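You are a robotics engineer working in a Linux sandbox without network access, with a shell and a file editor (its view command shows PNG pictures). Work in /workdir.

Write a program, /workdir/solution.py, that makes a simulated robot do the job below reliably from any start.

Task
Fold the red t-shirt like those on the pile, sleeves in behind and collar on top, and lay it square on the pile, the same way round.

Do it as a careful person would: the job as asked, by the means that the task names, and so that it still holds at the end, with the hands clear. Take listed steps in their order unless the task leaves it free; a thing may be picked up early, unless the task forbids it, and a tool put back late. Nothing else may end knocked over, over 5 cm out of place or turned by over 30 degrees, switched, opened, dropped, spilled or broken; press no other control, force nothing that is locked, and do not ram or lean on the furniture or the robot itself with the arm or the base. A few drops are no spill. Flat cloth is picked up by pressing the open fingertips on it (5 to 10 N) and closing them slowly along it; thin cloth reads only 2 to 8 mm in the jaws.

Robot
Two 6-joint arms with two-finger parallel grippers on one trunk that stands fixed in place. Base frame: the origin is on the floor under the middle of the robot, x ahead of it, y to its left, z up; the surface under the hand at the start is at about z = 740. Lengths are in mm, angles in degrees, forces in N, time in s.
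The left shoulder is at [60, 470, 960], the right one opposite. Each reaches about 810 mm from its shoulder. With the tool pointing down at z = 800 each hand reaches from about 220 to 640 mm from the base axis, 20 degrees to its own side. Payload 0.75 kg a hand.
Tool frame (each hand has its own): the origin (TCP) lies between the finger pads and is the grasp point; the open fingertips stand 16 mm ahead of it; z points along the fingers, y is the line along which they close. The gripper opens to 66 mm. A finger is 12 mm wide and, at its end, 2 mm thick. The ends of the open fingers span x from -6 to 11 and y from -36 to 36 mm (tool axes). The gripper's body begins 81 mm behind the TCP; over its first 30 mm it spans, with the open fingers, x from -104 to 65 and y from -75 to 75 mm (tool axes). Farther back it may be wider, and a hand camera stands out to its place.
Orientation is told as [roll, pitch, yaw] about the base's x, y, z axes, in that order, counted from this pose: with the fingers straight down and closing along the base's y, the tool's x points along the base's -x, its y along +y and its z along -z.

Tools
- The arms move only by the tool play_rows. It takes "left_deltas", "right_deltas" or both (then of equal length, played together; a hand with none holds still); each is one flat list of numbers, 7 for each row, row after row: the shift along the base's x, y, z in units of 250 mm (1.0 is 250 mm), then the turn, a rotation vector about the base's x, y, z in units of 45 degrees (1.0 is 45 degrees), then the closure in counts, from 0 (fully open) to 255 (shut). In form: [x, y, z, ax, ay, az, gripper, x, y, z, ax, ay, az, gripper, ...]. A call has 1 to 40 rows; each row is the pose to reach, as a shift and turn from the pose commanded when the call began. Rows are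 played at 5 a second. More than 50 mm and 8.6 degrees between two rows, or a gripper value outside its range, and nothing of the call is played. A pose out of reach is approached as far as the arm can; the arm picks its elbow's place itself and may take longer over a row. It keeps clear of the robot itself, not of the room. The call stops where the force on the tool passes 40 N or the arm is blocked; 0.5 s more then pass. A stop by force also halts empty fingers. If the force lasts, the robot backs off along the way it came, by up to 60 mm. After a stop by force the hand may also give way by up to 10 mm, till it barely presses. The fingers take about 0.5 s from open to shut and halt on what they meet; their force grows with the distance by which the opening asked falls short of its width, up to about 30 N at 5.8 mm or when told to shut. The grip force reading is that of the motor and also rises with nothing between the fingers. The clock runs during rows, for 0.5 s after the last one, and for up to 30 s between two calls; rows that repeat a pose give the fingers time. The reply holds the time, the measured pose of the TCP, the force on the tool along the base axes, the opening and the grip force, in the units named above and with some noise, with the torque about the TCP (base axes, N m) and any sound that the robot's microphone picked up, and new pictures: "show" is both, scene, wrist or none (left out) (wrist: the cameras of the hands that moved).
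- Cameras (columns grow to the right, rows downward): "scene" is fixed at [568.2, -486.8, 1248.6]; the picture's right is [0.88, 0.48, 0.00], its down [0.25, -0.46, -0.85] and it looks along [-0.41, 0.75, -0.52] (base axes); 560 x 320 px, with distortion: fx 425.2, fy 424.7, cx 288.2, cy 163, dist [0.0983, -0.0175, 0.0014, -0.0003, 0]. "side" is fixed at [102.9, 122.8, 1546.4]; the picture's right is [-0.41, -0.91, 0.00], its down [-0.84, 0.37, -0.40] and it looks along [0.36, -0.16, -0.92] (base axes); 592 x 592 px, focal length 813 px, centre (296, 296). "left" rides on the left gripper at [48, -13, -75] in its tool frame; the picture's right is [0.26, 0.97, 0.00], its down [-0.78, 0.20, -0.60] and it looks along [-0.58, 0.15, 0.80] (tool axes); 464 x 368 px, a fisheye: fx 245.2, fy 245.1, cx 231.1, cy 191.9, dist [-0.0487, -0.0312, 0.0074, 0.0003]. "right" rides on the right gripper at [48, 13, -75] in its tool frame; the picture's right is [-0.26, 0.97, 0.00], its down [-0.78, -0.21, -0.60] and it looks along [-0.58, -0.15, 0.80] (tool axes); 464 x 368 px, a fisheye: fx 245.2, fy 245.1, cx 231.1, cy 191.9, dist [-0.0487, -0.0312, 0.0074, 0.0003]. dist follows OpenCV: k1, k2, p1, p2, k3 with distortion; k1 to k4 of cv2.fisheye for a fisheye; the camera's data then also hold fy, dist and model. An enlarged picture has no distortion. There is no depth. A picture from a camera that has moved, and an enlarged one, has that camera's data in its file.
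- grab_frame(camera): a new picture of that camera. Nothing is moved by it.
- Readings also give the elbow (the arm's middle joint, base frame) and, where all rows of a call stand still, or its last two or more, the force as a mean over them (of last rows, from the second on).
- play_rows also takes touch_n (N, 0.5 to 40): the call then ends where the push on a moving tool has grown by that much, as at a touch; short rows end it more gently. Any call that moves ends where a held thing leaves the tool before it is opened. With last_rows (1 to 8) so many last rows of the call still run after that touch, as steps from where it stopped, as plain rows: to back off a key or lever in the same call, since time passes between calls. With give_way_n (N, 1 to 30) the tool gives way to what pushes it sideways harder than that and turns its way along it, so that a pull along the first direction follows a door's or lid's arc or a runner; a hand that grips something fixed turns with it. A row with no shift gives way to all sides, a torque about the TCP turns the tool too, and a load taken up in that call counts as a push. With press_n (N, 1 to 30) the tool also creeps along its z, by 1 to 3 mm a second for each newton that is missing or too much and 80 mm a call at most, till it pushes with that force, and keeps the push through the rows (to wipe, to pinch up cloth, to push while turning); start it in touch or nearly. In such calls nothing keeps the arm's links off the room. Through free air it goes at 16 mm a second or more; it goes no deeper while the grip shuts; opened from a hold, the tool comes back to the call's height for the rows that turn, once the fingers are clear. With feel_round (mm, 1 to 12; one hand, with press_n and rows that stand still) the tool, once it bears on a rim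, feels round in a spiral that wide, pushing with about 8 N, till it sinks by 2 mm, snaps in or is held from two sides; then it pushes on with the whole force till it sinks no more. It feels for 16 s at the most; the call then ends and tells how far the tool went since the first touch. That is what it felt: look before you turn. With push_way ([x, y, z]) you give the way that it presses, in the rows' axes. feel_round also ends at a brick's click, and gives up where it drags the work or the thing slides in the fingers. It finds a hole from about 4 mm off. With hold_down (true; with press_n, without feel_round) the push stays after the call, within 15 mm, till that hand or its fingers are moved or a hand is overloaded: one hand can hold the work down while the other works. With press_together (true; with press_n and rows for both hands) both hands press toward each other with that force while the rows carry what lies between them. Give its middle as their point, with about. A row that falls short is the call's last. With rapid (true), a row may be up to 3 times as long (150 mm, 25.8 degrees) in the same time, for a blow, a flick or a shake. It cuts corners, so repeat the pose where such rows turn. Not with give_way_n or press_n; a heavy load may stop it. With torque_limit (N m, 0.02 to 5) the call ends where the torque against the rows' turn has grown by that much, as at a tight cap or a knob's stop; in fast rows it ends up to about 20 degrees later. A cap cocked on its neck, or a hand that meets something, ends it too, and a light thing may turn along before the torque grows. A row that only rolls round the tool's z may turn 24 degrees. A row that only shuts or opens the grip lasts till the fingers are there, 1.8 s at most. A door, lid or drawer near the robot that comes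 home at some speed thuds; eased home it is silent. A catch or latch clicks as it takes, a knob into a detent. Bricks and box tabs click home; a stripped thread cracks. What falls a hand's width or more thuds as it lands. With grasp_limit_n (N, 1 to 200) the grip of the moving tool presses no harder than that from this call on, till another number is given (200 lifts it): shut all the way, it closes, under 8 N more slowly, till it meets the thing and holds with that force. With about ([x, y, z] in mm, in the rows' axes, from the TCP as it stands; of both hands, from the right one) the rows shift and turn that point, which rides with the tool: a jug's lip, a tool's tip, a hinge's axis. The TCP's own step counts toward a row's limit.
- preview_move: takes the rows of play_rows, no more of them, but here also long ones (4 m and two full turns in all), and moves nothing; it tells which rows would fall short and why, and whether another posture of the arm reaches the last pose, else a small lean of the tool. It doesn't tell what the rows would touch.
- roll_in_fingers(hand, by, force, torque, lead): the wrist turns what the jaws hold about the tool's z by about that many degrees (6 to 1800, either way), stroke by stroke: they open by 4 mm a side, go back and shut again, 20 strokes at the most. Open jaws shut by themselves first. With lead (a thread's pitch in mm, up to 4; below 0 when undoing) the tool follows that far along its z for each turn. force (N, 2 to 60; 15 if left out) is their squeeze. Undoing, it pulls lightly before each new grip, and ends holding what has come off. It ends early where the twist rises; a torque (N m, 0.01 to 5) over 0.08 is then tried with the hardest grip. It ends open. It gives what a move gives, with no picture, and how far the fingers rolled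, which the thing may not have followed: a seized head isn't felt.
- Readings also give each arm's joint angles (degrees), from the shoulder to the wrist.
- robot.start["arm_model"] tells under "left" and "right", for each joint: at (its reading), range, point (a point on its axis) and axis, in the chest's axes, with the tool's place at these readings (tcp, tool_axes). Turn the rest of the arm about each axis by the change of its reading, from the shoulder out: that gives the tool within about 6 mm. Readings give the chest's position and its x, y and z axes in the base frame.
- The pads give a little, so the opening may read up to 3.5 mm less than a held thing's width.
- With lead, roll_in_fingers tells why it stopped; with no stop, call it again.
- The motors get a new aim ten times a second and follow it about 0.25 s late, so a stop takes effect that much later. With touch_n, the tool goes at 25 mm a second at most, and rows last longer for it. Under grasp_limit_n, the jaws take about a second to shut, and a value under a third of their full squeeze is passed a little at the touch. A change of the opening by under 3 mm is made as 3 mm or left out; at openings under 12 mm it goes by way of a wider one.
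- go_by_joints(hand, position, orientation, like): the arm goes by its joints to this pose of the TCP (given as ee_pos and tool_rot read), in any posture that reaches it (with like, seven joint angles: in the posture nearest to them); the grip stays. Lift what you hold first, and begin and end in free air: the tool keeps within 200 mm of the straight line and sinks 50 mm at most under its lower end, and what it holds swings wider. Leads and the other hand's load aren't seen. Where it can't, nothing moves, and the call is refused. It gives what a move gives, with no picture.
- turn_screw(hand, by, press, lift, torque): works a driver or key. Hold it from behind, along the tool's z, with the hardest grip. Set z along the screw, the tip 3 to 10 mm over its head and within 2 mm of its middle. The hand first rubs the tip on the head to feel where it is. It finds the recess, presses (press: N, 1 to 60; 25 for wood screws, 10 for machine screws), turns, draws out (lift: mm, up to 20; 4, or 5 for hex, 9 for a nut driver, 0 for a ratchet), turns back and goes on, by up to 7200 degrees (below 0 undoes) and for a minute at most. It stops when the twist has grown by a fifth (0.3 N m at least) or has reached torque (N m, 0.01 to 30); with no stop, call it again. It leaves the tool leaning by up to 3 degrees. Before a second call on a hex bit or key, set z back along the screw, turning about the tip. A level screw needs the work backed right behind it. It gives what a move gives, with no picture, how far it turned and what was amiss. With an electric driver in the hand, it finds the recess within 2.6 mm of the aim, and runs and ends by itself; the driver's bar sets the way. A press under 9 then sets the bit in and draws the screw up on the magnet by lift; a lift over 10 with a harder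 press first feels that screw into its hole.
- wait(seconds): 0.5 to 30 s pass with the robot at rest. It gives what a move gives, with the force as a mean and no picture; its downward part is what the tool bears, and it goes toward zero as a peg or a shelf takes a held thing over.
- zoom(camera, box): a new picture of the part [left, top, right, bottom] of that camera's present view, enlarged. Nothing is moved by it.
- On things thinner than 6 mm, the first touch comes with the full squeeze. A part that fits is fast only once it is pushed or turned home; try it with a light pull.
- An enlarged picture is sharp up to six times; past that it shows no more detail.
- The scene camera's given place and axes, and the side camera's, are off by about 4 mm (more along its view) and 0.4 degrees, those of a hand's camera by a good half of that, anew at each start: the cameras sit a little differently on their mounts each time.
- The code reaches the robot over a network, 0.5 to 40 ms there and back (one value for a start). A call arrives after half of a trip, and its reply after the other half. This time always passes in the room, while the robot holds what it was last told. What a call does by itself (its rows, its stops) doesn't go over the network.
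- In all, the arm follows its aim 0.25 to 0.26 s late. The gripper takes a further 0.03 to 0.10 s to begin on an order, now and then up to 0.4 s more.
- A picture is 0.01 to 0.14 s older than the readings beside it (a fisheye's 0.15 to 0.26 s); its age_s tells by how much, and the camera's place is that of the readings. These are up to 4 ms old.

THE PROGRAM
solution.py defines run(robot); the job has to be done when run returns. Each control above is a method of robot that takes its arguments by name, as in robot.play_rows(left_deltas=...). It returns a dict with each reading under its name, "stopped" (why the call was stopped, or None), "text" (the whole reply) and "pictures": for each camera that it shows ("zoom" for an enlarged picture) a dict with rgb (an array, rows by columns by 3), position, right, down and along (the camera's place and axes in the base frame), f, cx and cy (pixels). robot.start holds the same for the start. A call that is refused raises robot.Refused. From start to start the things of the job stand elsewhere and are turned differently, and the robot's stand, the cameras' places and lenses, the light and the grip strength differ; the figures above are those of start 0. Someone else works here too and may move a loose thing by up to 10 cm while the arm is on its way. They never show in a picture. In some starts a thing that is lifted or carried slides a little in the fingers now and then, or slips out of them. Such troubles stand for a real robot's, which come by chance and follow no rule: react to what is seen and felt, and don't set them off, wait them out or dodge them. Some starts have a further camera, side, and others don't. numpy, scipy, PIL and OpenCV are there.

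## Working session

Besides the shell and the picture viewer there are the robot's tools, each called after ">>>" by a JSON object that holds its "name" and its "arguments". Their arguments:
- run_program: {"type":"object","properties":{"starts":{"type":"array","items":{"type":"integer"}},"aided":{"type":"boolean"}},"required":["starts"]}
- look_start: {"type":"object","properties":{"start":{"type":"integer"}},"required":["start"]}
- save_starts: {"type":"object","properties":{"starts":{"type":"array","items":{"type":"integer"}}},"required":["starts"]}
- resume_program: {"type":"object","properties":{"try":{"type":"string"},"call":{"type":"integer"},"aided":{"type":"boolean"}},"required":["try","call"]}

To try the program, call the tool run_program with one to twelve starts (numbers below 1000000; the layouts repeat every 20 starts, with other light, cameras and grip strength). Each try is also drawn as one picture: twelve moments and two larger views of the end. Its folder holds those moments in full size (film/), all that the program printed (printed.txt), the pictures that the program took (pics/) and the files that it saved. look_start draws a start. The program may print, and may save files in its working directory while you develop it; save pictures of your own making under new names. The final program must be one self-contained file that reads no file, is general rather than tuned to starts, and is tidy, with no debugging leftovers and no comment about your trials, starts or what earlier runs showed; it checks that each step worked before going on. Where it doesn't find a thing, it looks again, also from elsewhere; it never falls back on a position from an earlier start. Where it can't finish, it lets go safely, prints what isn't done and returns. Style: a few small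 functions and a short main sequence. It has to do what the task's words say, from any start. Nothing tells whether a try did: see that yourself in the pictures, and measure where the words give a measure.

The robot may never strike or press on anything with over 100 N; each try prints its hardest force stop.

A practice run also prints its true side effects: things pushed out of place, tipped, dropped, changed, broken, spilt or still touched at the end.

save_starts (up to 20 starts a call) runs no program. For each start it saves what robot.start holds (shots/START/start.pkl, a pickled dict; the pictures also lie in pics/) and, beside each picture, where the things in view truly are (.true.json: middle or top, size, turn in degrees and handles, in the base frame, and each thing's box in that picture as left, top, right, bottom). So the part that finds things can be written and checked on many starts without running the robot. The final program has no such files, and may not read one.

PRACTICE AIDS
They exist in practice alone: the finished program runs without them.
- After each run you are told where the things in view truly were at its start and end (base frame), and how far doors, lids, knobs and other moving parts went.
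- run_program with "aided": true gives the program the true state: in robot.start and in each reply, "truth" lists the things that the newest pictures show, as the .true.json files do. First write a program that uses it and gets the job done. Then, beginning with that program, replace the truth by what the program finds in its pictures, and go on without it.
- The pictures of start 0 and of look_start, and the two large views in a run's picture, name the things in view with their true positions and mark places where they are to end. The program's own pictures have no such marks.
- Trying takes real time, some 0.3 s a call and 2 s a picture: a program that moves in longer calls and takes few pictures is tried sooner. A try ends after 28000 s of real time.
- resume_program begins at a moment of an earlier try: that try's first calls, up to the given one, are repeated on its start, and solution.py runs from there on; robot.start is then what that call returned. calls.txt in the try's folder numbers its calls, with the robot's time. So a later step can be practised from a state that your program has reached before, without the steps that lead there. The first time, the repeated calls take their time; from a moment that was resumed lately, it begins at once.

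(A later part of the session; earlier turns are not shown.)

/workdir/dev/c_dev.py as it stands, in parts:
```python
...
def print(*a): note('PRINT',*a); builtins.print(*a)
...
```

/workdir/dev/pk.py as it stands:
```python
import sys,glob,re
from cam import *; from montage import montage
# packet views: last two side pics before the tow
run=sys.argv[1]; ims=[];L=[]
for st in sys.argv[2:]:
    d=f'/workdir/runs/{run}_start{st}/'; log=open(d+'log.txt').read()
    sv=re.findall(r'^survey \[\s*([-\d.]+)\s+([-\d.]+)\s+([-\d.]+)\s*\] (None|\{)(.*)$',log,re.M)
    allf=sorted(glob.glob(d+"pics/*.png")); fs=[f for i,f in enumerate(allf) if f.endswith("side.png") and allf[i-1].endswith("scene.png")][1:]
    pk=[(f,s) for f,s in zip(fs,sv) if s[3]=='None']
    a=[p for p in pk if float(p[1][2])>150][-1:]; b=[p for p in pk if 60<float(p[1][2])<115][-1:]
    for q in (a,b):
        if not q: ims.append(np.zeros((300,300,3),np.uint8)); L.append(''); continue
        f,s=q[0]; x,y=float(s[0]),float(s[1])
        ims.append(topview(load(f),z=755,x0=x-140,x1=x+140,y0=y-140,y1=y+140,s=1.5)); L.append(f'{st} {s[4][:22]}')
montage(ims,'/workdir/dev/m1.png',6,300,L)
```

>>> {"name": "run_program", "arguments": {"starts": [22,32,14,23,28,29,37,31,18,27,24,30], "aided": true}}

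```text
start 22: the program ran to its end; ended at 141 s after 120 calls; force stops 0; side effects: none; picture: runs/021_start22/film.png
truly, at the start (base frame, mm): red t-shirt middle [421.0, 0.0, 742.0], its own corners (two of the hem, then the upper outer ends) [[189.0, -167.0, 742.0], [190.0, 166.0, 742.0], [536.0, 252.0, 743.0], [536.0, -253.0, 743.0]], the middle of its top edge [624.0, 0.0, 742.0], 100% lying open; folded red t-shirt middle [305.0, -353.0, 792.0], turned -89.0 degrees; folded red t-shirt middle [312.0, -346.0, 771.0], turned -88.0 degrees; folded red t-shirt middle [305.0, -354.0, 750.0], turned -90.0 degrees
truly, at the end (base frame, mm): red t-shirt middle [286.0, -357.0, 815.0], its own corners (two of the hem, then the upper outer ends) [[379.0, -326.0, 812.0], [355.0, -375.0, 817.0], [328.0, -334.0, 809.0], [282.0, -364.0, 815.0]], the middle of its top edge [395.0, -366.0, 804.0], 28% lying open; folded red t-shirt middle [297.0, -358.0, 792.0], turned -89.0 degrees; folded red t-shirt middle [312.0, -346.0, 771.0], turned -88.0 degrees; folded red t-shirt middle [305.0, -354.0, 750.0], turned -90.0 degrees
The shirt is folded and lies on the pile.

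start 32: the program ran to its end; ended at 165 s after 112 calls; force stops 0; side effects: none; picture: runs/021_start32/film.png
truly, at the start (base frame, mm): red t-shirt middle [421.0, 0.0, 742.0], its own corners (two of the hem, then the upper outer ends) [[189.0, -167.0, 742.0], [190.0, 166.0, 742.0], [536.0, 252.0, 743.0], [536.0, -253.0, 743.0]], the middle of its top edge [624.0, 0.0, 742.0], 100% lying open; folded red t-shirt middle [456.0, -419.0, 792.0], turned -113.0 degrees; folded red t-shirt middle [461.0, -415.0, 771.0], turned -112.0 degrees; folded red t-shirt middle [453.0, -417.0, 750.0], turned -115.0 degrees
truly, at the end (base frame, mm): red t-shirt middle [437.0, -407.0, 814.0], its own corners (two of the hem, then the upper outer ends) [[536.0, -379.0, 816.0], [505.0, -464.0, 813.0], [463.0, -390.0, 808.0], [442.0, -412.0, 824.0]], the middle of its top edge [544.0, -452.0, 804.0], 30% lying open; folded red t-shirt middle [453.0, -421.0, 792.0], turned -114.0 degrees; folded red t-shirt middle [461.0, -415.0, 771.0], turned -112.0 degrees; folded red t-shirt middle [453.0, -417.0, 750.0], turned -115.0 degrees
The shirt is folded and lies on the pile.

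start 14: the program ran to its end; ended at 168 s after 117 calls; force stops 0; side effects: none; picture: runs/021_start14/film.png
truly, at the start (base frame, mm): red t-shirt middle [421.0, 0.0, 742.0], its own corners (two of the hem, then the upper outer ends) [[189.0, -167.0, 742.0], [190.0, 166.0, 742.0], [536.0, 252.0, 743.0], [536.0, -253.0, 743.0]], the middle of its top edge [624.0, 0.0, 742.0], 100% lying open; folded red t-shirt middle [442.0, -400.0, 792.0], turned -114.0 degrees; folded red t-shirt middle [447.0, -396.0, 771.0], turned -113.0 degrees; folded red t-shirt middle [439.0, -397.0, 750.0], turned -115.0 degrees
truly, at the end (base frame, mm): red t-shirt middle [422.0, -381.0, 815.0], its own corners (two of the hem, then the upper outer ends) [[513.0, -386.0, 812.0], [495.0, -425.0, 813.0], [432.0, -371.0, 807.0], [421.0, -440.0, 817.0]], the middle of its top edge [528.0, -427.0, 804.0], 27% lying open; folded red t-shirt middle [436.0, -402.0, 792.0], turned -115.0 degrees; folded red t-shirt middle [447.0, -396.0, 771.0], turned -113.0 degrees; folded red t-shirt middle [439.0, -397.0, 750.0], turned -115.0 degrees
The shirt is folded and lies on the pile.

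start 23: the program ran to its end; ended at 161 s after 128 calls; force stops 0; side effects: none; picture: runs/021_start23/film.png
truly, at the start (base frame, mm): red t-shirt middle [421.0, 0.0, 742.0], its own corners (two of the hem, then the upper outer ends) [[189.0, -167.0, 742.0], [190.0, 166.0, 742.0], [536.0, 252.0, 743.0], [536.0, -253.0, 743.0]], the middle of its top edge [624.0, 0.0, 742.0], 100% lying open; folded red t-shirt middle [430.0, -405.0, 792.0], turned -87.0 degrees
truly, at the end (base frame, mm): red t-shirt middle [410.0, -400.0, 814.0], its own corners (two of the hem, then the upper outer ends) [[499.0, -337.0, 814.0], [508.0, -421.0, 817.0], [424.0, -365.0, 816.0], [407.0, -415.0, 816.0]], the middle of its top edge [519.0, -410.0, 811.0], 28% lying open; folded red t-shirt middle [428.0, -408.0, 792.0], turned -87.0 degrees; folded red t-shirt middle [437.0, -397.0, 771.0], turned -85.0 degrees; folded red t-shirt middle [432.0, -405.0, 750.0], turned -88.0 degrees
The shirt is folded and lies on the pile.

start 28: the program ran to its end; ended at 157 s after 107 calls; force stops 0; side effects: none; picture: runs/021_start28/film.png
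truly, at the start (base frame, mm): red t-shirt middle [421.0, 0.0, 742.0], its own corners (two of the hem, then the upper outer ends) [[189.0, -167.0, 742.0], [190.0, 166.0, 742.0], [536.0, 252.0, 743.0], [536.0, -253.0, 743.0]], the middle of its top edge [624.0, 0.0, 742.0], 100% lying open; folded red t-shirt middle [355.0, -356.0, 792.0], turned -98.0 degrees; folded red t-shirt middle [361.0, -358.0, 771.0], turned -97.0 degrees; folded red t-shirt middle [354.0, -365.0, 750.0], turned -100.0 degrees
truly, at the end (base frame, mm): red t-shirt middle [335.0, -350.0, 814.0], its own corners (two of the hem, then the upper outer ends) [[425.0, -323.0, 812.0], [417.0, -390.0, 810.0], [385.0, -335.0, 807.0], [369.0, -376.0, 813.0]], the middle of its top edge [446.0, -374.0, 804.0], 29% lying open; folded red t-shirt middle [352.0, -359.0, 792.0], turned -99.0 degrees; folded red t-shirt middle [361.0, -358.0, 771.0], turned -97.0 degrees; folded red t-shirt middle [354.0, -365.0, 750.0], turned -100.0 degrees
The shirt is folded and lies on the pile.

start 29: the program ran to its end; ended at 184 s after 129 calls; force stops 1, the hardest at 40 N; side effects: none; picture: runs/021_start29/film.png
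truly, at the start (base frame, mm): red t-shirt middle [421.0, 0.0, 742.0], its own corners (two of the hem, then the upper outer ends) [[189.0, -167.0, 742.0], [190.0, 166.0, 742.0], [536.0, 252.0, 743.0], [536.0, -253.0, 743.0]], the middle of its top edge [624.0, 0.0, 742.0], 100% lying open; folded red t-shirt middle [342.0, -442.0, 792.0], turned -74.0 degrees; folded red t-shirt middle [347.0, -434.0, 771.0], turned -73.0 degrees; folded red t-shirt middle [344.0, -439.0, 750.0], turned -76.0 degrees
truly, at the end (base frame, mm): red t-shirt middle [336.0, -437.0, 814.0], its own corners (two of the hem, then the upper outer ends) [[409.0, -371.0, 813.0], [424.0, -457.0, 812.0], [365.0, -444.0, 819.0], [343.0, -399.0, 816.0]], the middle of its top edge [447.0, -420.0, 798.0], 31% lying open; folded red t-shirt middle [333.0, -452.0, 792.0], turned -77.0 degrees; folded red t-shirt middle [347.0, -434.0, 771.0], turned -73.0 degrees; folded red t-shirt middle [344.0, -439.0, 750.0], turned -76.0 degrees
fold_collar: an arm was stopped (stopped in row 2 (right hand): the force on the tool passed its limit at 40 N (the readings are from after the stop); the commanded pose is now the measured one); trying again
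The shirt is folded and lies on the pile.

start 37: the program ran to its end; ended at 163 s after 119 calls; force stops 0; side effects: none; picture: runs/021_start37/film.png
truly, at the start (base frame, mm): red t-shirt middle [421.0, 0.0, 742.0], its own corners (two of the hem, then the upper outer ends) [[189.0, -167.0, 742.0], [190.0, 166.0, 742.0], [536.0, 252.0, 743.0], [536.0, -253.0, 743.0]], the middle of its top edge [624.0, 0.0, 742.0], 100% lying open; folded red t-shirt middle [462.0, -462.0, 792.0], turned -107.0 degrees; folded red t-shirt middle [467.0, -461.0, 771.0], turned -106.0 degrees; folded red t-shirt middle [460.0, -464.0, 750.0], turned -109.0 degrees
truly, at the end (base frame, mm): red t-shirt middle [433.0, -466.0, 809.0], its own corners (two of the hem, then the upper outer ends) [[545.0, -473.0, 813.0], [520.0, -521.0, 813.0], [470.0, -456.0, 810.0], [443.0, -482.0, 825.0]], the middle of its top edge [522.0, -516.0, 815.0], 26% lying open; folded red t-shirt middle [491.0, -451.0, 792.0], turned -119.0 degrees; folded red t-shirt middle [475.0, -457.0, 771.0], turned -110.0 degrees; folded red t-shirt middle [464.0, -460.0, 750.0], turned -111.0 degrees
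The shirt is folded but not stacked as it should be: it does not lie square on the pile.

start 31: the program ran to its end; ended at 164 s after 112 calls; force stops 0; side effects: none; picture: runs/021_start31/film.png
truly, at the start (base frame, mm): red t-shirt middle [421.0, 0.0, 742.0], its own corners (two of the hem, then the upper outer ends) [[189.0, -167.0, 742.0], [190.0, 166.0, 742.0], [536.0, 252.0, 743.0], [536.0, -253.0, 743.0]], the middle of its top edge [624.0, 0.0, 742.0], 100% lying open; folded red t-shirt middle [404.0, -440.0, 792.0], turned -63.0 degrees; folded red t-shirt middle [406.0, -437.0, 771.0], turned -62.0 degrees; folded red t-shirt middle [405.0, -446.0, 750.0], turned -64.0 degrees
truly, at the end (base frame, mm): red t-shirt middle [382.0, -439.0, 814.0], its own corners (two of the hem, then the upper outer ends) [[437.0, -348.0, 816.0], [471.0, -406.0, 813.0], [417.0, -421.0, 810.0], [385.0, -425.0, 812.0]], the middle of its top edge [479.0, -395.0, 809.0], 28% lying open; folded red t-shirt middle [404.0, -444.0, 792.0], turned -63.0 degrees; folded red t-shirt middle [407.0, -438.0, 771.0], turned -62.0 degrees; folded red t-shirt middle [405.0, -446.0, 750.0], turned -64.0 degrees
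The shirt is folded and lies on the pile.

start 18: the program ran to its end; ended at 155 s after 109 calls; force stops 0; side effects: none; picture: runs/021_start18/film.png
truly, at the start (base frame, mm): red t-shirt middle [421.0, 0.0, 742.0], its own corners (two of the hem, then the upper outer ends) [[189.0, -167.0, 742.0], [190.0, 166.0, 742.0], [536.0, 252.0, 743.0], [536.0, -253.0, 743.0]], the middle of its top edge [624.0, 0.0, 742.0], 100% lying open; folded red t-shirt middle [307.0, -377.0, 792.0], turned -89.0 degrees; folded red t-shirt middle [314.0, -371.0, 771.0], turned -88.0 degrees; folded red t-shirt middle [307.0, -379.0, 750.0], turned -91.0 degrees
truly, at the end (base frame, mm): red t-shirt middle [289.0, -375.0, 816.0], its own corners (two of the hem, then the upper outer ends) [[385.0, -344.0, 812.0], [375.0, -396.0, 811.0], [323.0, -382.0, 807.0], [310.0, -340.0, 815.0]], the middle of its top edge [396.0, -382.0, 806.0], 29% lying open; folded red t-shirt middle [305.0, -380.0, 792.0], turned -89.0 degrees; folded red t-shirt middle [315.0, -371.0, 771.0], turned -88.0 degrees; folded red t-shirt middle [307.0, -379.0, 750.0], turned -91.0 degrees
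The shirt is folded and lies on the pile.

start 27: the program ran to its end; ended at 165 s after 128 calls; force stops 0; side effects: none; picture: runs/021_start27/film.png
truly, at the start (base frame, mm): red t-shirt middle [421.0, 0.0, 742.0], its own corners (two of the hem, then the upper outer ends) [[189.0, -167.0, 742.0], [190.0, 166.0, 742.0], [536.0, 252.0, 743.0], [536.0, -253.0, 743.0]], the middle of its top edge [624.0, 0.0, 742.0], 100% lying open; folded red t-shirt middle [404.0, -438.0, 792.0], turned -108.0 degrees; folded red t-shirt middle [409.0, -438.0, 771.0], turned -106.0 degrees; folded red t-shirt middle [402.0, -440.0, 750.0], turned -109.0 degrees
truly, at the end (base frame, mm): red t-shirt middle [390.0, -430.0, 814.0], its own corners (two of the hem, then the upper outer ends) [[488.0, -412.0, 813.0], [456.0, -488.0, 812.0], [451.0, -436.0, 810.0], [414.0, -443.0, 811.0]], the middle of its top edge [496.0, -469.0, 804.0], 30% lying open; folded red t-shirt middle [394.0, -444.0, 792.0], turned -109.0 degrees; folded red t-shirt middle [409.0, -438.0, 771.0], turned -107.0 degrees; folded red t-shirt middle [402.0, -440.0, 750.0], turned -109.0 degrees
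The shirt is folded and lies on the pile.

start 24: the program ran to its end; ended at 164 s after 118 calls; force stops 0; side effects: none; picture: runs/021_start24/film.png
truly, at the start (base frame, mm): red t-shirt middle [421.0, 0.0, 742.0], its own corners (two of the hem, then the upper outer ends) [[189.0, -167.0, 742.0], [190.0, 166.0, 742.0], [536.0, 252.0, 743.0], [536.0, -253.0, 743.0]], the middle of its top edge [624.0, 0.0, 742.0], 100% lying open; folded red t-shirt middle [390.0, -422.0, 792.0], turned -117.0 degrees; folded red t-shirt middle [395.0, -416.0, 771.0], turned -116.0 degrees; folded red t-shirt middle [387.0, -419.0, 750.0], turned -119.0 degrees
truly, at the end (base frame, mm): red t-shirt middle [344.0, -388.0, 800.0], its own corners (two of the hem, then the upper outer ends) [[441.0, -393.0, 812.0], [401.0, -443.0, 813.0], [400.0, -387.0, 810.0], [353.0, -436.0, 817.0]], the middle of its top edge [433.0, -439.0, 804.0], 25% lying open; folded red t-shirt middle [414.0, -446.0, 792.0], turned -123.0 degrees; folded red t-shirt middle [410.0, -428.0, 771.0], turned -119.0 degrees; folded red t-shirt middle [398.0, -427.0, 750.0], turned -121.0 degrees
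The shirt is folded but not stacked as it should be: it does not lie square on the pile.

start 30: the program ran to its end; ended at 157 s after 112 calls; force stops 0; side effects: none; picture: runs/021_start30/film.png
truly, at the start (base frame, mm): red t-shirt middle [421.0, 0.0, 742.0], its own corners (two of the hem, then the upper outer ends) [[190.0, -167.0, 742.0], [190.0, 166.0, 742.0], [536.0, 252.0, 743.0], [536.0, -252.0, 743.0]], the middle of its top edge [624.0, 0.0, 742.0], 100% lying open; folded red t-shirt middle [383.0, -409.0, 792.0], turned -120.0 degrees; folded red t-shirt middle [388.0, -403.0, 771.0], turned -118.0 degrees; folded red t-shirt middle [380.0, -406.0, 750.0], turned -121.0 degrees
truly, at the end (base frame, mm): red t-shirt middle [376.0, -406.0, 813.0], its own corners (two of the hem, then the upper outer ends) [[471.0, -420.0, 812.0], [439.0, -468.0, 813.0], [428.0, -414.0, 808.0], [416.0, -447.0, 815.0]], the middle of its top edge [463.0, -474.0, 804.0], 30% lying open; folded red t-shirt middle [377.0, -409.0, 792.0], turned -121.0 degrees; folded red t-shirt middle [388.0, -403.0, 771.0], turned -118.0 degrees; folded red t-shirt middle [380.0, -406.0, 750.0], turned -121.0 degrees
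The shirt is folded and lies on the pile.
```

```bash
cd /workdir/dev; python3 ck.py 021 22 32 14 23 28 29 37 31 18 27 24 30; python3 off.py $(for s in 22 14 28 37 18 24 32 23 29 31 27 30; do echo 021_start$s; done); cat > ln.py <<'E'
import re,sys,numpy as np
for st in sys.argv[2:]:
    L=open(f'/workdir/runs/{sys.argv[1]}_start{st}/log.txt').read().split('\n'); o=[]
    for l in L:
        if l.startswith('pinch'):
            le=np.array(re.search(r'lean \[([^\]]*)\]',l)[1].split(),float); o.append(f"{l[6]}{np.linalg.norm(le):.0f}/{l.split()[2]}")
        if l.startswith('drift'): o.append(l.replace('array','').replace(' ',''))
    print(st,' '.join(o[4:]))
E
python3 ln.py 021 22 14 28 37 18 24 32 23 29 31 27 30
```

```text
 22 est [-11  -1]  -2.0 size [223 202  -3] 0.65 | true [-6 -4] ang   -3   -4 RR[-122  -86] FR[  76 -108] FL[ 82  89] RL[-103   88] h 35 | top [-8 -5] 0
 32 est [-14  -1]   8.3 size [ 227  202    7] 0.8 | true [-14   7] ang    9   11 RR[-109  -96] FR[ 94 -72] FL[  50  116] RL[-135   81] h 35 | top [-3 -3] -1
   nudge 29 [56.5 46.8] [ 15.  -11.5]
 32 est [-12  -1]   6.8 size [ 226  202    8] 0.8 | true [-14   6] ang    8   10 RR[-109  -95] FR[ 94 -75] FL[  50  115] RL[-133   81] h 34 | top [-2 -3] -1
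   nudge 24 [56.5 46.8] [ 11.3 -10.5]
 32 est [-11  -1]   6.7 size [ 226  202    8] 0.8 | true [-13   6] ang    8   10 RR[-109  -95] FR[ 93 -77] FL[  51  115] RL[-133   83] h 33 | top [-2 -3] -1
 14 est [-7 -9]   1.6 size [224 197  -2] 0.98 | true [ -6 -10] ang    0    2 RR[-120  -90] FR[ 92 -91] FL[ 86  72] RL[-126   69] h 37 | top [-5 -4] -1
   nudge 11 [-52.3  58.5] [3.1 7.4]
 14 est [-12   5]  -0.3 size [226 189  -1] 1.0 | true [-9 13] ang   -0    1 RR[-125  -66] FR[ 87 -68] FL[ 83  95] RL[-126   94] h 37 | top [-5 -4] -1
   nudge 12 [ 44.4 -58.5] [  3.7 -10. ]
 14 est [-10   5]  -0.2 size [225 188  -1] 1.0 | true [-8 11] ang   -1    1 RR[-124  -66] FR[ 87 -74] FL[ 85  92] RL[-126   93] h 36 | top [-5 -4] -1
 23 est [-5  8]   1.7 size [ 222  204    3] 0.91 | true [-6 12] ang    4    7 RR[-107  -80] FR[ 96 -79] FL[  66  118] RL[-122   88] h 35 | top [-2 -2] 0
   nudge 18 [  8.1 -58.5] [ -4.3 -12.3]
 23 est [-8  3]   0.7 size [220 211  -1] 0.93 | true [-7  9] ang    4    6 RR[-109  -81] FR[ 92 -86] FL[  67  117] RL[-122   87] h 35 | top [-2 -3] 0
   nudge 11 [ 32.3 -58.5] [-0.5 -7.8]
 23 est [-9  3]   0.4 size [219 214  -3] 0.93 | true [-8  8] ang    3    5 RR[-109  -81] FR[ 89 -90] FL[  67  117] RL[-122   87] h 35 | top [-2 -3] 0
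 28 est [-17  -5]   5.9 size [ 223  209    3] 0.78 | true [-17   2] ang    5    6 RR[-122  -93] FR[ 88 -87] FL[  60  109] RL[-136   77] h 37 | top [-3 -3] -1
   nudge 26 [44.4 58.5] [17.6 -4.3]
 28 est [-12  -0]   1.7 size [ 223  211    2] 0.91 | true [-9  7] ang    2    3 RR[-121  -83] FR[ 89 -89] FL[  76  109] RL[-124   91] h 34 | top [-3 -3] -1
   nudge 13 [56.5 11.7] [ 5.9 -6.6]
 28 est [-10   0]   1.3 size [ 223  210    2] 0.89 | true [-8  7] ang    1    3 RR[-119  -81] FR[ 90 -89] FL[  77  108] RL[-123   91] h 34 | top [-3 -3] -1
 29 est [-2  5]  -0.8 size [219 224  -7] 0.89 | true [ 7  8] ang   -0   -0 RR[-104  -81] FR[ 96 -99] FL[  96  113] RL[-103   98] h 36 | top [-11  -7] -3
   nudge 11 [-28.1 -58.5] [-4.8 -9.2]
 29 est [-2  4]  -1.4 size [219 225  -6] 0.91 | true [ 7  7] ang   -0   -1 RR[-106  -82] FR[  95 -100] FL[  96  113] RL[-103   98] h 36 | top [-11  -7] -3
   nudge 11 [-40.2 -58.5] [-4.9 -8.3]
 29 est [-3  1]  -0.4 size [219 224  -5] 0.91 | true [ 5  6] ang   -1   -1 RR[-108  -82] FR[  93 -104] FL[  95  111] RL[-103   98] h 36 | top [-11  -7] -3
 37 est [-5 -3]   2.4 size [219 212  -1] 0.78 | true [ 1 -3] ang    2    2 RR[-103  -92] FR[ 89 -99] FL[  86  101] RL[-114   80] h 34 | top [-3 -3] -1
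   nudge 10 [-64.4 -58.5] [-5.3  2.3]
 37 est [  1  10] -12.6 size [ 229  204    3] 0.73 | true [ -1 -11] ang   -7   -7 RR[-115  -81] FR[  69 -124] FL[ 101   78] RL[-103   84] h 34 | top [ 14  21] -12
   nudge 46 [-76.5  11.7] [-12.4 -28.8]
 37 est [ 25   2] -10.8 size [ 203  203    6] 0.82 | true [-14 -12] ang   -4   -5 RR[-124  -82] FR[  60 -120] FL[ 83  83] RL[-118   70] h 36 | top [ 25  19] -12
 31 est [-13   8]   4.2 size [219 207  -5] 0.85 | true [-13  15] ang    6    8 RR[-111  -81] FR[ 87 -68] FL[  64  118] RL[-135   90] h 38 | top [-3 -3] 0
   nudge 25 [ 56.5 -46.8] [  2.1 -16.7]
 31 est [-8  4]   5.9 size [216 204  -3] 0.91 | true [-9  9] ang    6    9 RR[-104  -86] FR[ 92 -77] FL[  66  116] RL[-133   85] h 37 | top [-2 -4] 0
   nudge 23 [ 56.5 -46.8] [ -4.1 -15.4]
 31 est [-7  5]   5.8 size [215 201  -2] 0.93 | true [-8  7] ang    5    8 RR[-104  -86] FR[ 91 -83] FL[  68  114] RL[-131   85] h 36 | top [-2 -4] 0
 18 est [-14   3]  -0.6 size [ 229  206   13] 0.62 | true [-8 -3] ang   -0   -1 RR[-116  -86] FR[  75 -101] FL[ 82  94] RL[-119   81] h 44 | top [-2 -2] 0
   nudge 11 [ 56.5 -46.8] [ 6.8 -7.3]
 18 est [-14   2]  -0.6 size [ 229  210    9] 0.64 | true [-7 -3] ang   -0    0 RR[-116  -86] FR[  80 -101] FL[ 82  94] RL[-119   81] h 45 | top [-2 -3] 0
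   nudge 10 [ 56.5 -46.8] [ 6.6 -6.5]
 18 est [-12   0]  -1.2 size [ 230  209    9] 0.64 | true [-6 -4] ang   -1    0 RR[-114  -86] FR[  81 -104] FL[ 83  94] RL[-117   81] h 46 | top [-2 -3] 0
 27 est [-8  7]   2.4 size [221 216  -0] 0.98 | true [-4  3] ang    2    3 RR[-110  -89] FR[ 90 -95] FL[  80  107] RL[-119   89] h 34 | top [-9 -8] -1
   nudge 18 [ 44.4 -58.5] [ -2.  -13.5]
 27 est [-9  2]   1.1 size [220 219  -2] 0.98 | true [-5  1] ang    1    3 RR[-111  -90] FR[  87 -103] FL[  77  107] RL[-118   89] h 35 | top [-9 -8] -1
   nudge 11 [ 56.5 -46.8] [ 0.4 -7.6]
 27 est [-10  -0]   0.6 size [219 220  -3] 0.98 | true [-6 -1] ang    0    2 RR[-112  -90] FR[  84 -107] FL[  78  106] RL[-118   88] h 36 | top [-8 -9] -1
 24 est [ 0 -6]  -0.3 size [ 220  200    2] 1.0 | true [ 2 -8] ang   -2    1 RR[-108  -93] FR[  94 -103] FL[ 92  82] RL[-113   84] h 36 | top [-7 -6] -2
   nudge 9 [-76.5  11.7] [-7.   3.1]
 24 est [ 7 -4]  -6.6 size [ 207  205    2] 0.8 | true [-23   0] ang   -7   -3 RR[-131  -76] FR[  55 -106] FL[ 66  83] RL[-126   98] h 32 | top [19 -6] -4
   nudge 25 [-76.5  35.1] [-17.7  -7.4]
 24 est [16 -2]  -7.4 size [ 229  185   12] 0.8 | true [-36  10] ang   -2    1 RR[-128  -74] FR[ 39 -91] FL[  39  104] RL[-137  101] h 30 | top [ 32 -10] -6
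 30 est [  3 -16]  -1.4 size [218 210  -3] 1.0 | true [  5 -14] ang   -3   -2 RR[-108  -96] FR[  92 -119] FL[ 98  83] RL[-104   78] h 36 | top [-5 -4] -1
   nudge 16 [-52.3  58.5] [-10.1  11.2]
 30 est [  2 -13]  -2.9 size [216 211  -2] 1.0 | true [  2 -11] ang   -4   -2 RR[-110  -92] FR[  85 -121] FL[ 94  85] RL[-105   85] h 36 | top [-5 -4] -1
   nudge 17 [-52.3  58.5] [-11.    7.1]
 30 est [-1 -4]  -3.2 size [216 216  -5] 1.0 | true [-0 -3] ang   -5   -2 RR[-112  -83] FR[  82 -116] FL[ 92  93] RL[-106   94] h 35 | top [-5 -3] -1
021  22 ang   1.0 R[90. 79.] L[92. 88.] hem est  -21 true  -28 moved [52. -2.] | neck0  -20 topmid  -12 | land [253. -20.] w 130 shifts [6. 0.][-2.  4.] | neck1 [211. -32.] OFF   -3 dx  -28 neck-land  -12 crease [420. -22.]
021  14 ang   1.4 R[87. 74.] L[86. 85.] hem est  -22 true  -24 moved [60.  4.] | neck0  -14 topmid  -16 | land [254. -18.] w 109 shifts [ -2. -16.][ 9. -7.] | neck1 [215. -16.] OFF    4 dx  -28 neck-land    2 crease [430. -11.]
021  28 ang   7.6 R[87. 92.] L[83. 78.] hem est  -47 true  -44 moved [ 40. -10.] | neck0    8 topmid    3 | land [252. -42.] w 124 shifts [ -3. -12.][2. 0.] | neck1 [207. -49.] OFF    5 dx  -24 neck-land   -7 crease [419. -22.]
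021  37 ang  -1.2 R[86. 90.] L[92. 90.] hem est  -16 true  -12 moved [50.  2.] | neck0  -17 topmid  -22 | land [257. -15.] w 140 shifts [2. 7.][-6. 13.] | neck1 [233.  -4.] OFF    6 dx    0 neck-land   11 crease [431. -20.]
021  18 ang  -2.1 R[98. 75.] L[80. 89.] hem est  -12 true  -11 moved [50. 13.] | neck0  -19 topmid   -2 | land [256.  -1.] w 122 shifts [8. 0.][-5. -5.] | neck1 [226.   7.] OFF    5 dx  -13 neck-land    8 crease [430.  -4.]
021  24 ang   1.2 R[95. 91.] L[83. 89.] hem est  -24 true  -26 moved [60.  3.] | neck0   -8 topmid   -9 | land [257. -23.] w 140 shifts [ 7. -3.][5. 2.] | neck1 [218. -19.] OFF    4 dx  -31 neck-land    4 crease [430.  -9.]
021  32 ang   3.8 R[96. 72.] L[98. 79.] hem est  -25 true  -24 moved [50.  2.] | neck0    9 topmid   10 | land [248. -14.] w 120 shifts [ 5. 14.][ 9. -3.] | neck1 [211. -19.] OFF    3 dx  -33 neck-land   -5 crease [423.  -5.]
021  23 ang   1.0 R[91. 85.] L[102.  75.] hem est   -5 true   -6 moved [52. 12.] | neck0   -2 topmid   -8 | land [254.   8.] w 115 shifts [-0. -1.][-0. -6.] | neck1 [214.  20.] OFF   14 dx  -24 neck-land   12 crease [424.   1.]
021  29 ang   0.4 R[92. 74.] L[102.  84.] hem est   -8 true   -9 moved [54. 14.] | neck0   -7 topmid   -6 | land [255.   4.] w 118 shifts [10.  8.][ 2. -3.] | neck1 [210.   2.] OFF   -2 dx  -40 neck-land   -2 crease [432.  -4.]
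021  31 ang   3.7 R[97. 98.] L[91. 72.] hem est  -18 true  -17 moved [ 41. -11.] | neck0   12 topmid    5 | land [253. -22.] w 129 shifts [-8.  1.][-3.  6.] | neck1 [221. -10.] OFF   18 dx  -10 neck-land   12 crease [424. -10.]
021  27 ang   4.4 R[96. 82.] L[93. 89.] hem est  -27 true  -22 moved [55.  8.] | neck0    8 topmid   12 | land [253. -18.] w 131 shifts [ 6. -4.][ 9. -1.] | neck1 [219. -25.] OFF  -11 dx  -26 neck-land   -7 crease [426.   2.]
021  30 ang   2.7 R[89. 92.] L[96. 71.] hem est  -13 true  -10 moved [ 49. -10.] | neck0    3 topmid  -12 | land [252. -21.] w 123 shifts [-4.  1.][1. 7.] | neck1 [223. -15.] OFF    6 dx  -24 neck-land    6 crease [431. -11.]
22 l36/4.2 r33/3.7 drift[([-10.7,-2.]),None] r11/6.2
14 l29/4.5 r28/4.8 drift[([1.2,2.8]),([-17.3,-3.])] r13/6.7
28 l29/3.8 r39/3.8 drift[([-20.9,4.4]),([-17.4,-14.6])] r16/6.6
37 l37/4.4 r24/3.8 drift[([-17.9,-0.4]),([-15.9,7.2])] r16/7.0
18 l35/4.0 r30/3.7 drift[([-14.1,12.5]),([-13.1,12.8])] r13/6.2
24 l29/4.3 r26/5.3 drift[([-8.8,0.1]),([0.5,-5.5])] r15/7.1
32 l31/4.1 r39/3.7 drift[([-13.4,9.8]),([-5.,-0.3])] r12/6.1
23 l36/4.1 r32/4.1 drift[([-17.2,13.6]),([-18.5,10.])] r12/7.8
29 l31/3.9 r33/3.9 drift[([-2.4,10.5]),([-4.5,12.4])] r13/7.0
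31 l36/4.4 r31/4.4 drift[([-15.,-12.]),([-21.,-3.4])] r12/6.4
27 l23/3.8 r36/4.1 drift[([-14.6,3.]),([-11.2,0.7])] r17/4.6
30 l35/4.2 r29/4.2 drift[([-15.3,-15.1]),([-9.9,-2.7])] r13/7.6
```

```bash
cd /workdir; grep -v "^TRUE" runs/021_start29/log.txt | grep -B12 -A2 "^PRINT fold_collar" | cut -c1-200; cd dev; python3 pk.py 021 22 14 28 37 18 24 32 23 29 31 27 30
```

```text
  drag:535 t=72.2/565 l aim=[251.6  48.4 850.   -2.7   0.    0. ] lag=[-1.7  9.5 -8.9] F=[-1.4, 0.5, -2.0] gap=0.0
  drag:535 t=72.2/565 r aim=[520.5  -7.4 850.   -2.7   0.    0. ] lag=[ -3.6  -7.  -23.1] F=[0.4, 0.9, -1.1] gap=0.0
  survey:451 t=75.0/576 l aim=[ 300.  200. 1010.    0.    0.    0.] lag=[-2.9  1.5 -1.2] F=[0.0, -0.9, -1.8] gap=66.1
  survey:451 t=75.0/576 r aim=[ 300. -200. 1010.    0.    0.    0.] lag=[ 1.4  4.  -0.5] F=[3.1, 2.3, 0.3] gap=65.8
survey [190.3 -20.8   2.1] {'right': array([91.8, 75. ]), 'left': array([100.6,  82.3])} None seen 1.0
  pinch_once:567 t=80.5/586 l aim=[600.   68.9 781.8 130.  -15.6  24.8] lag=[-2.9 -1.4 -0.6] F=[1.2, -0.1, 2.0] gap=52.9
  pinch_once:567 t=80.5/586 r aim=[ 608.5  -72.7  781.8 -130.   -19.4  -29.4] lag=[-4.3 -0.8 -2.6] F=[1.9, 0.4, 1.3] gap=51.0
  pinch_once:575 t=82.0/595 l aim=[613.6  76.  758.8 130.  -15.6  24.8] lag=[-6.8  1.5 -4.9] F=[-5.2, 3.7, 2.3] gap=52.9
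  pinch_once:575 t=82.0/595 r aim=[ 617.2  -71.1  758.8 -130.   -19.4  -29.4] lag=[-8.7 -2.2 -7.6] F=[-5.3, -3.1, 1.6] gap=51.0
  pinch_once:575 t=83.2/608 l aim=[614.5  75.8 753.8 130.5 -15.9  23.5] lag=[0. 0. 0.] F=[-0.3, 0.5, 2.8] gap=52.9
  pinch_once:575 t=83.2/608 r aim=[ 614.8  -72.3  747.7 -130.1  -19.3  -28.3] lag=[0. 0. 0.] F=[-3.3, -1.8, 3.7] gap=50.7
   >> stopped in row 2 (right hand): the force on the tool passed its limit at 40 N (the readings are from after the stop); the commanded pose is now the measured one ['stops so far: 1, the hardest at
PRINT fold_collar: an arm was stopped (stopped in row 2 (right hand): the force on the tool passed its limit at 40 N (the readings are from after the stop); the commanded pose is now the measured one)
  stand_clear:782 t=84.9/626 l aim=[614.5  75.8 920.  130.5 -15.9  23.5] lag=[  1.8   0.4 -18.2] F=[0.0, 0.2, -3.3] gap=52.9
  stand_clear:782 t=84.9/626 r aim=[ 614.8  -72.3  920.  -130.1  -19.3  -28.3] lag=[  3.3   3.2 -16.9] F=[0.1, -0.5, -1.2] gap=51.0
```

View /workdir/dev/m1.png

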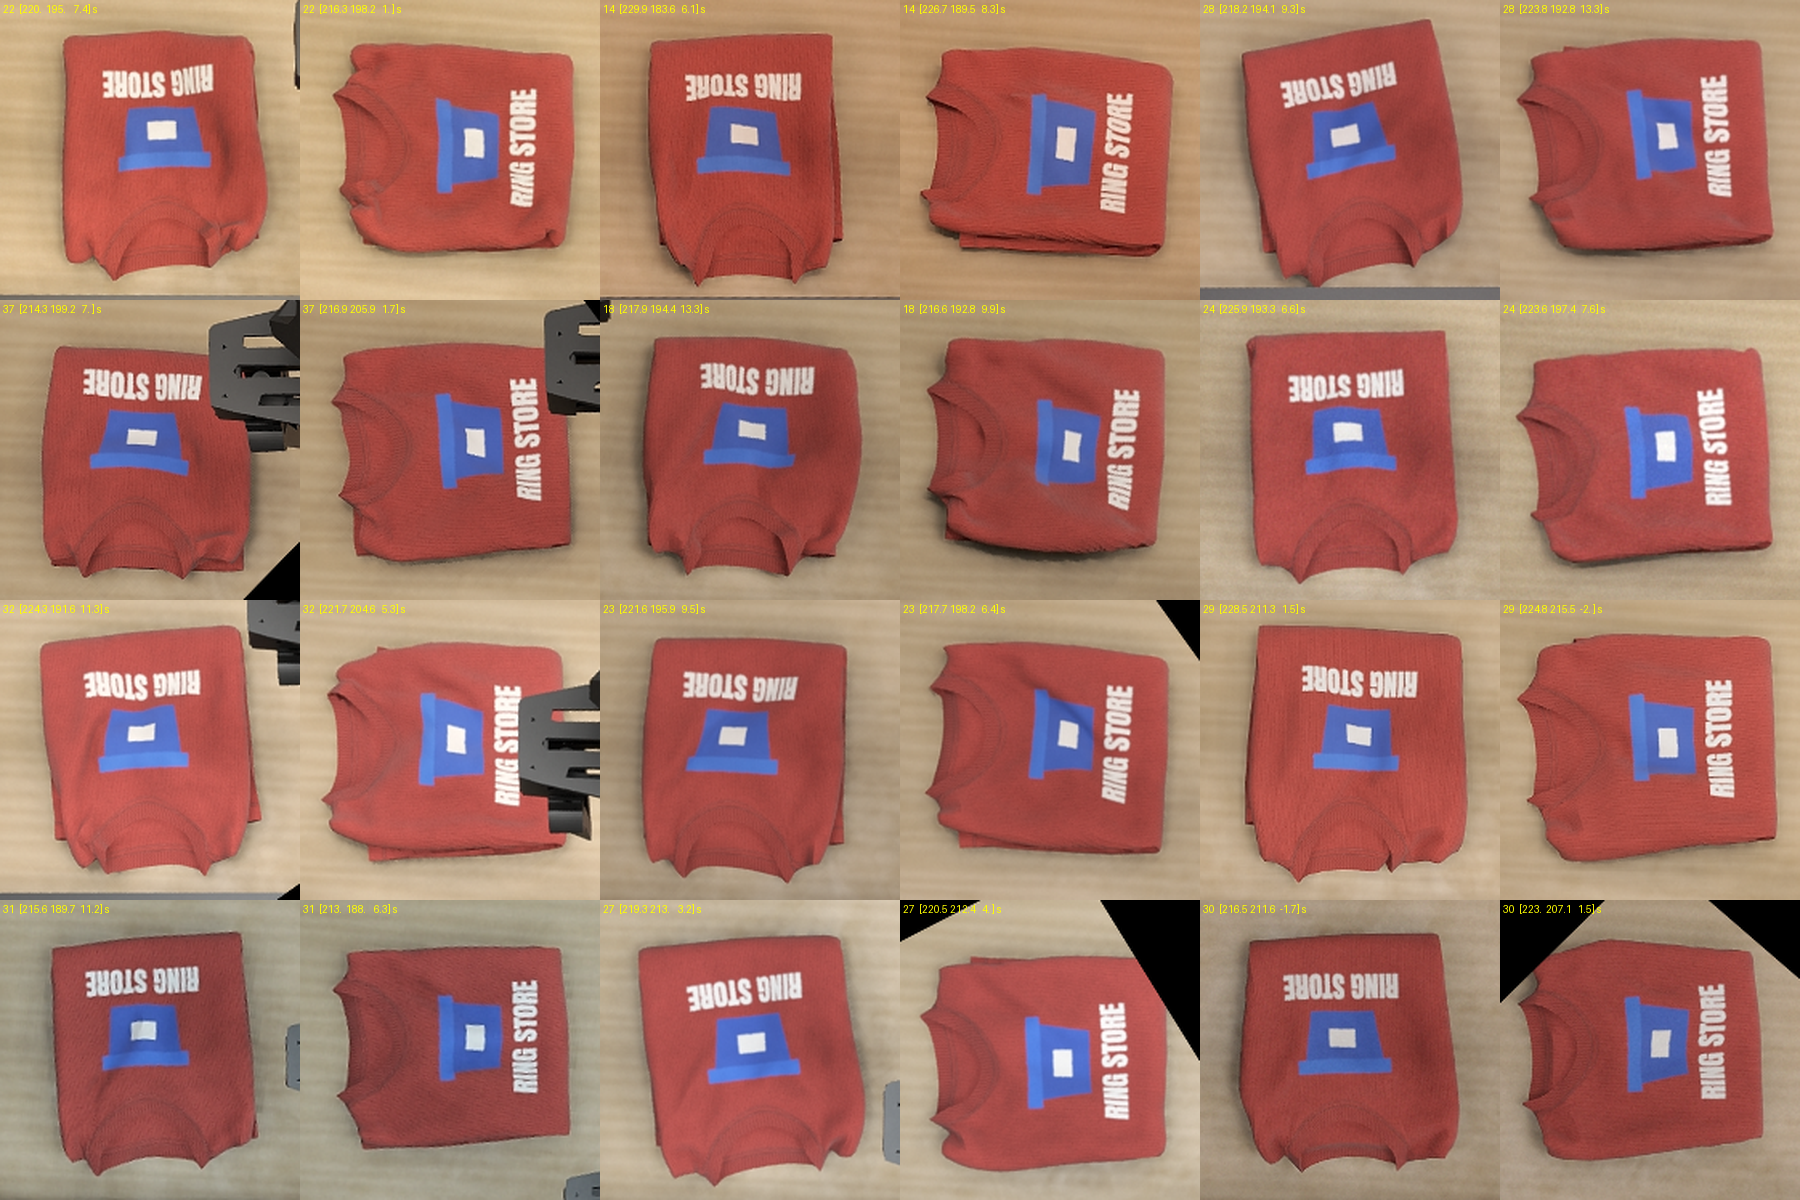

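```bash
cd /workdir/dev; python3 - <<'E'
import re,glob,numpy as np
np.set_printoptions(precision=1,suppress=True,linewidth=250)
A=lambda l,k: np.array(re.search(k+r'=\[([^\]]*)\]',l)[1].replace(',',' ').split(),float)
rows=[]
for d in sorted(glob.glob('/workdir/runs/0[12][901]_start*')):
    if d.split('/')[-1][:3] not in('019','020','021'): continue
    L=[l for l in open(d+'/log.txt').read().split('\n') if l.startswith('  pinch_once') or l.startswith('  bear_down')]
    for h in 'lr':
        M=[l for l in L if l.split()[2]==h]
        for i in range(1,len(M)-1):
            a,b=M[i],M[i+1]
            if a.split()[0]==b.split()[0] and 'pinch' in a and A(b,'aim')[2]<745 and A(a,'aim')[2]>750:
                kind='collar' if A(a,'aim')[0]>560 and abs(A(a,'aim')[3])>100 else 'stack' if float(a.split('gap=')[1])>56 else 'side'
                j=i+1
                while 'bear_down' in M[j+1]: j+=1
                rows.append((kind,A(a,'lag')[2],A(b,'aim')[2]+A(b,'lag')[2],A(b,'F')[2],j-i-1,A(M[j],'F')[2],A(M[j],'aim')[2]+A(M[j],'lag')[2]))
for k in('side','collar','stack'):
    R=np.array([r[1:] for r in rows if r[0]==k]); print(k,len(R))
    for lo,hi in((-30,-6),(-6,-3),(-3,0),(0,3),(3,7),(7,30)):
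        S=R[(R[:,0]>=lo)&(R[:,0]<hi)]
        if len(S): print('  lag',lo,hi,len(S),'tipz',S[:,1].mean().round(1),S[:,1].std().round(1),'F',S[:,2].mean().round(1),'max',S[:,2].max(),'bears',S[:,3].mean().round(1),'Fend',S[:,4].mean().round(1),S[:,4].min(),'zend',S[:,5].mean().round(1),S[:,5].min().round(1),S[:,5].max().round(1))
E
```

```text
side 144
  lag -6 -3 3 tipz 741.8 0.5 F 12.8 max 13.8 bears 0.0 Fend 12.8 11.5 zend 741.8 741.3 742.5
  lag -3 0 60 tipz 742.5 2.6 F 10.2 max 19.6 bears 0.2 Fend 11.2 6.0 zend 742.5 736.2 748.4
  lag 0 3 61 tipz 742.4 1.9 F 9.3 max 15.1 bears 0.1 Fend 10.1 6.0 zend 742.3 736.0 746.0
  lag 3 7 17 tipz 742.5 1.6 F 7.8 max 13.4 bears 0.1 Fend 8.3 6.1 zend 742.5 740.2 745.7
  lag 7 30 3 tipz 744.9 0.3 F 5.6 max 8.2 bears 0.7 Fend 9.5 8.2 zend 744.7 744.4 745.0
collar 75
  lag -30 -6 17 tipz 744.1 4.4 F 9.7 max 21.3 bears 0.1 Fend 9.9 6.0 zend 744.1 736.7 755.8
  lag -6 -3 28 tipz 743.9 3.7 F 9.5 max 21.1 bears 0.2 Fend 10.3 6.1 zend 743.9 736.6 750.6
  lag -3 0 13 tipz 746.7 3.8 F 9.9 max 17.6 bears 0.2 Fend 11.1 6.2 zend 746.8 738.4 753.3
  lag 0 3 8 tipz 745.3 6.2 F 10.4 max 21.0 bears 0.4 Fend 11.4 6.1 zend 744.8 737.3 758.3
  lag 3 7 5 tipz 747.4 1.4 F 8.0 max 9.6 bears 0.0 Fend 8.0 7.0 zend 747.4 745.2 749.1
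  lag 7 30 4 tipz 754.1 7.1 F 11.8 max 18.9 bears 0.2 Fend 13.0 7.5 zend 753.8 747.4 765.7
stack 36
  lag -6 -3 1 tipz 750.6 0.0 F 19.6 max 19.6 bears 0.0 Fend 19.6 19.6 zend 750.6 750.6 750.6
  lag -3 0 10 tipz 749.4 3.6 F 15.5 max 22.0 bears 0.0 Fend 15.5 6.9 zend 749.4 741.6 752.7
  lag 0 3 17 tipz 748.0 3.5 F 11.9 max 16.4 bears 0.1 Fend 12.1 6.5 zend 748.0 741.9 753.3
  lag 3 7 3 tipz 747.9 0.4 F 7.3 max 8.8 bears 0.3 Fend 8.5 8.0 zend 747.9 747.5 748.5
  lag 7 30 5 tipz 749.0 2.7 F 5.9 max 10.9 bears 0.4 Fend 8.8 6.2 zend 748.5 742.0 751.6
```

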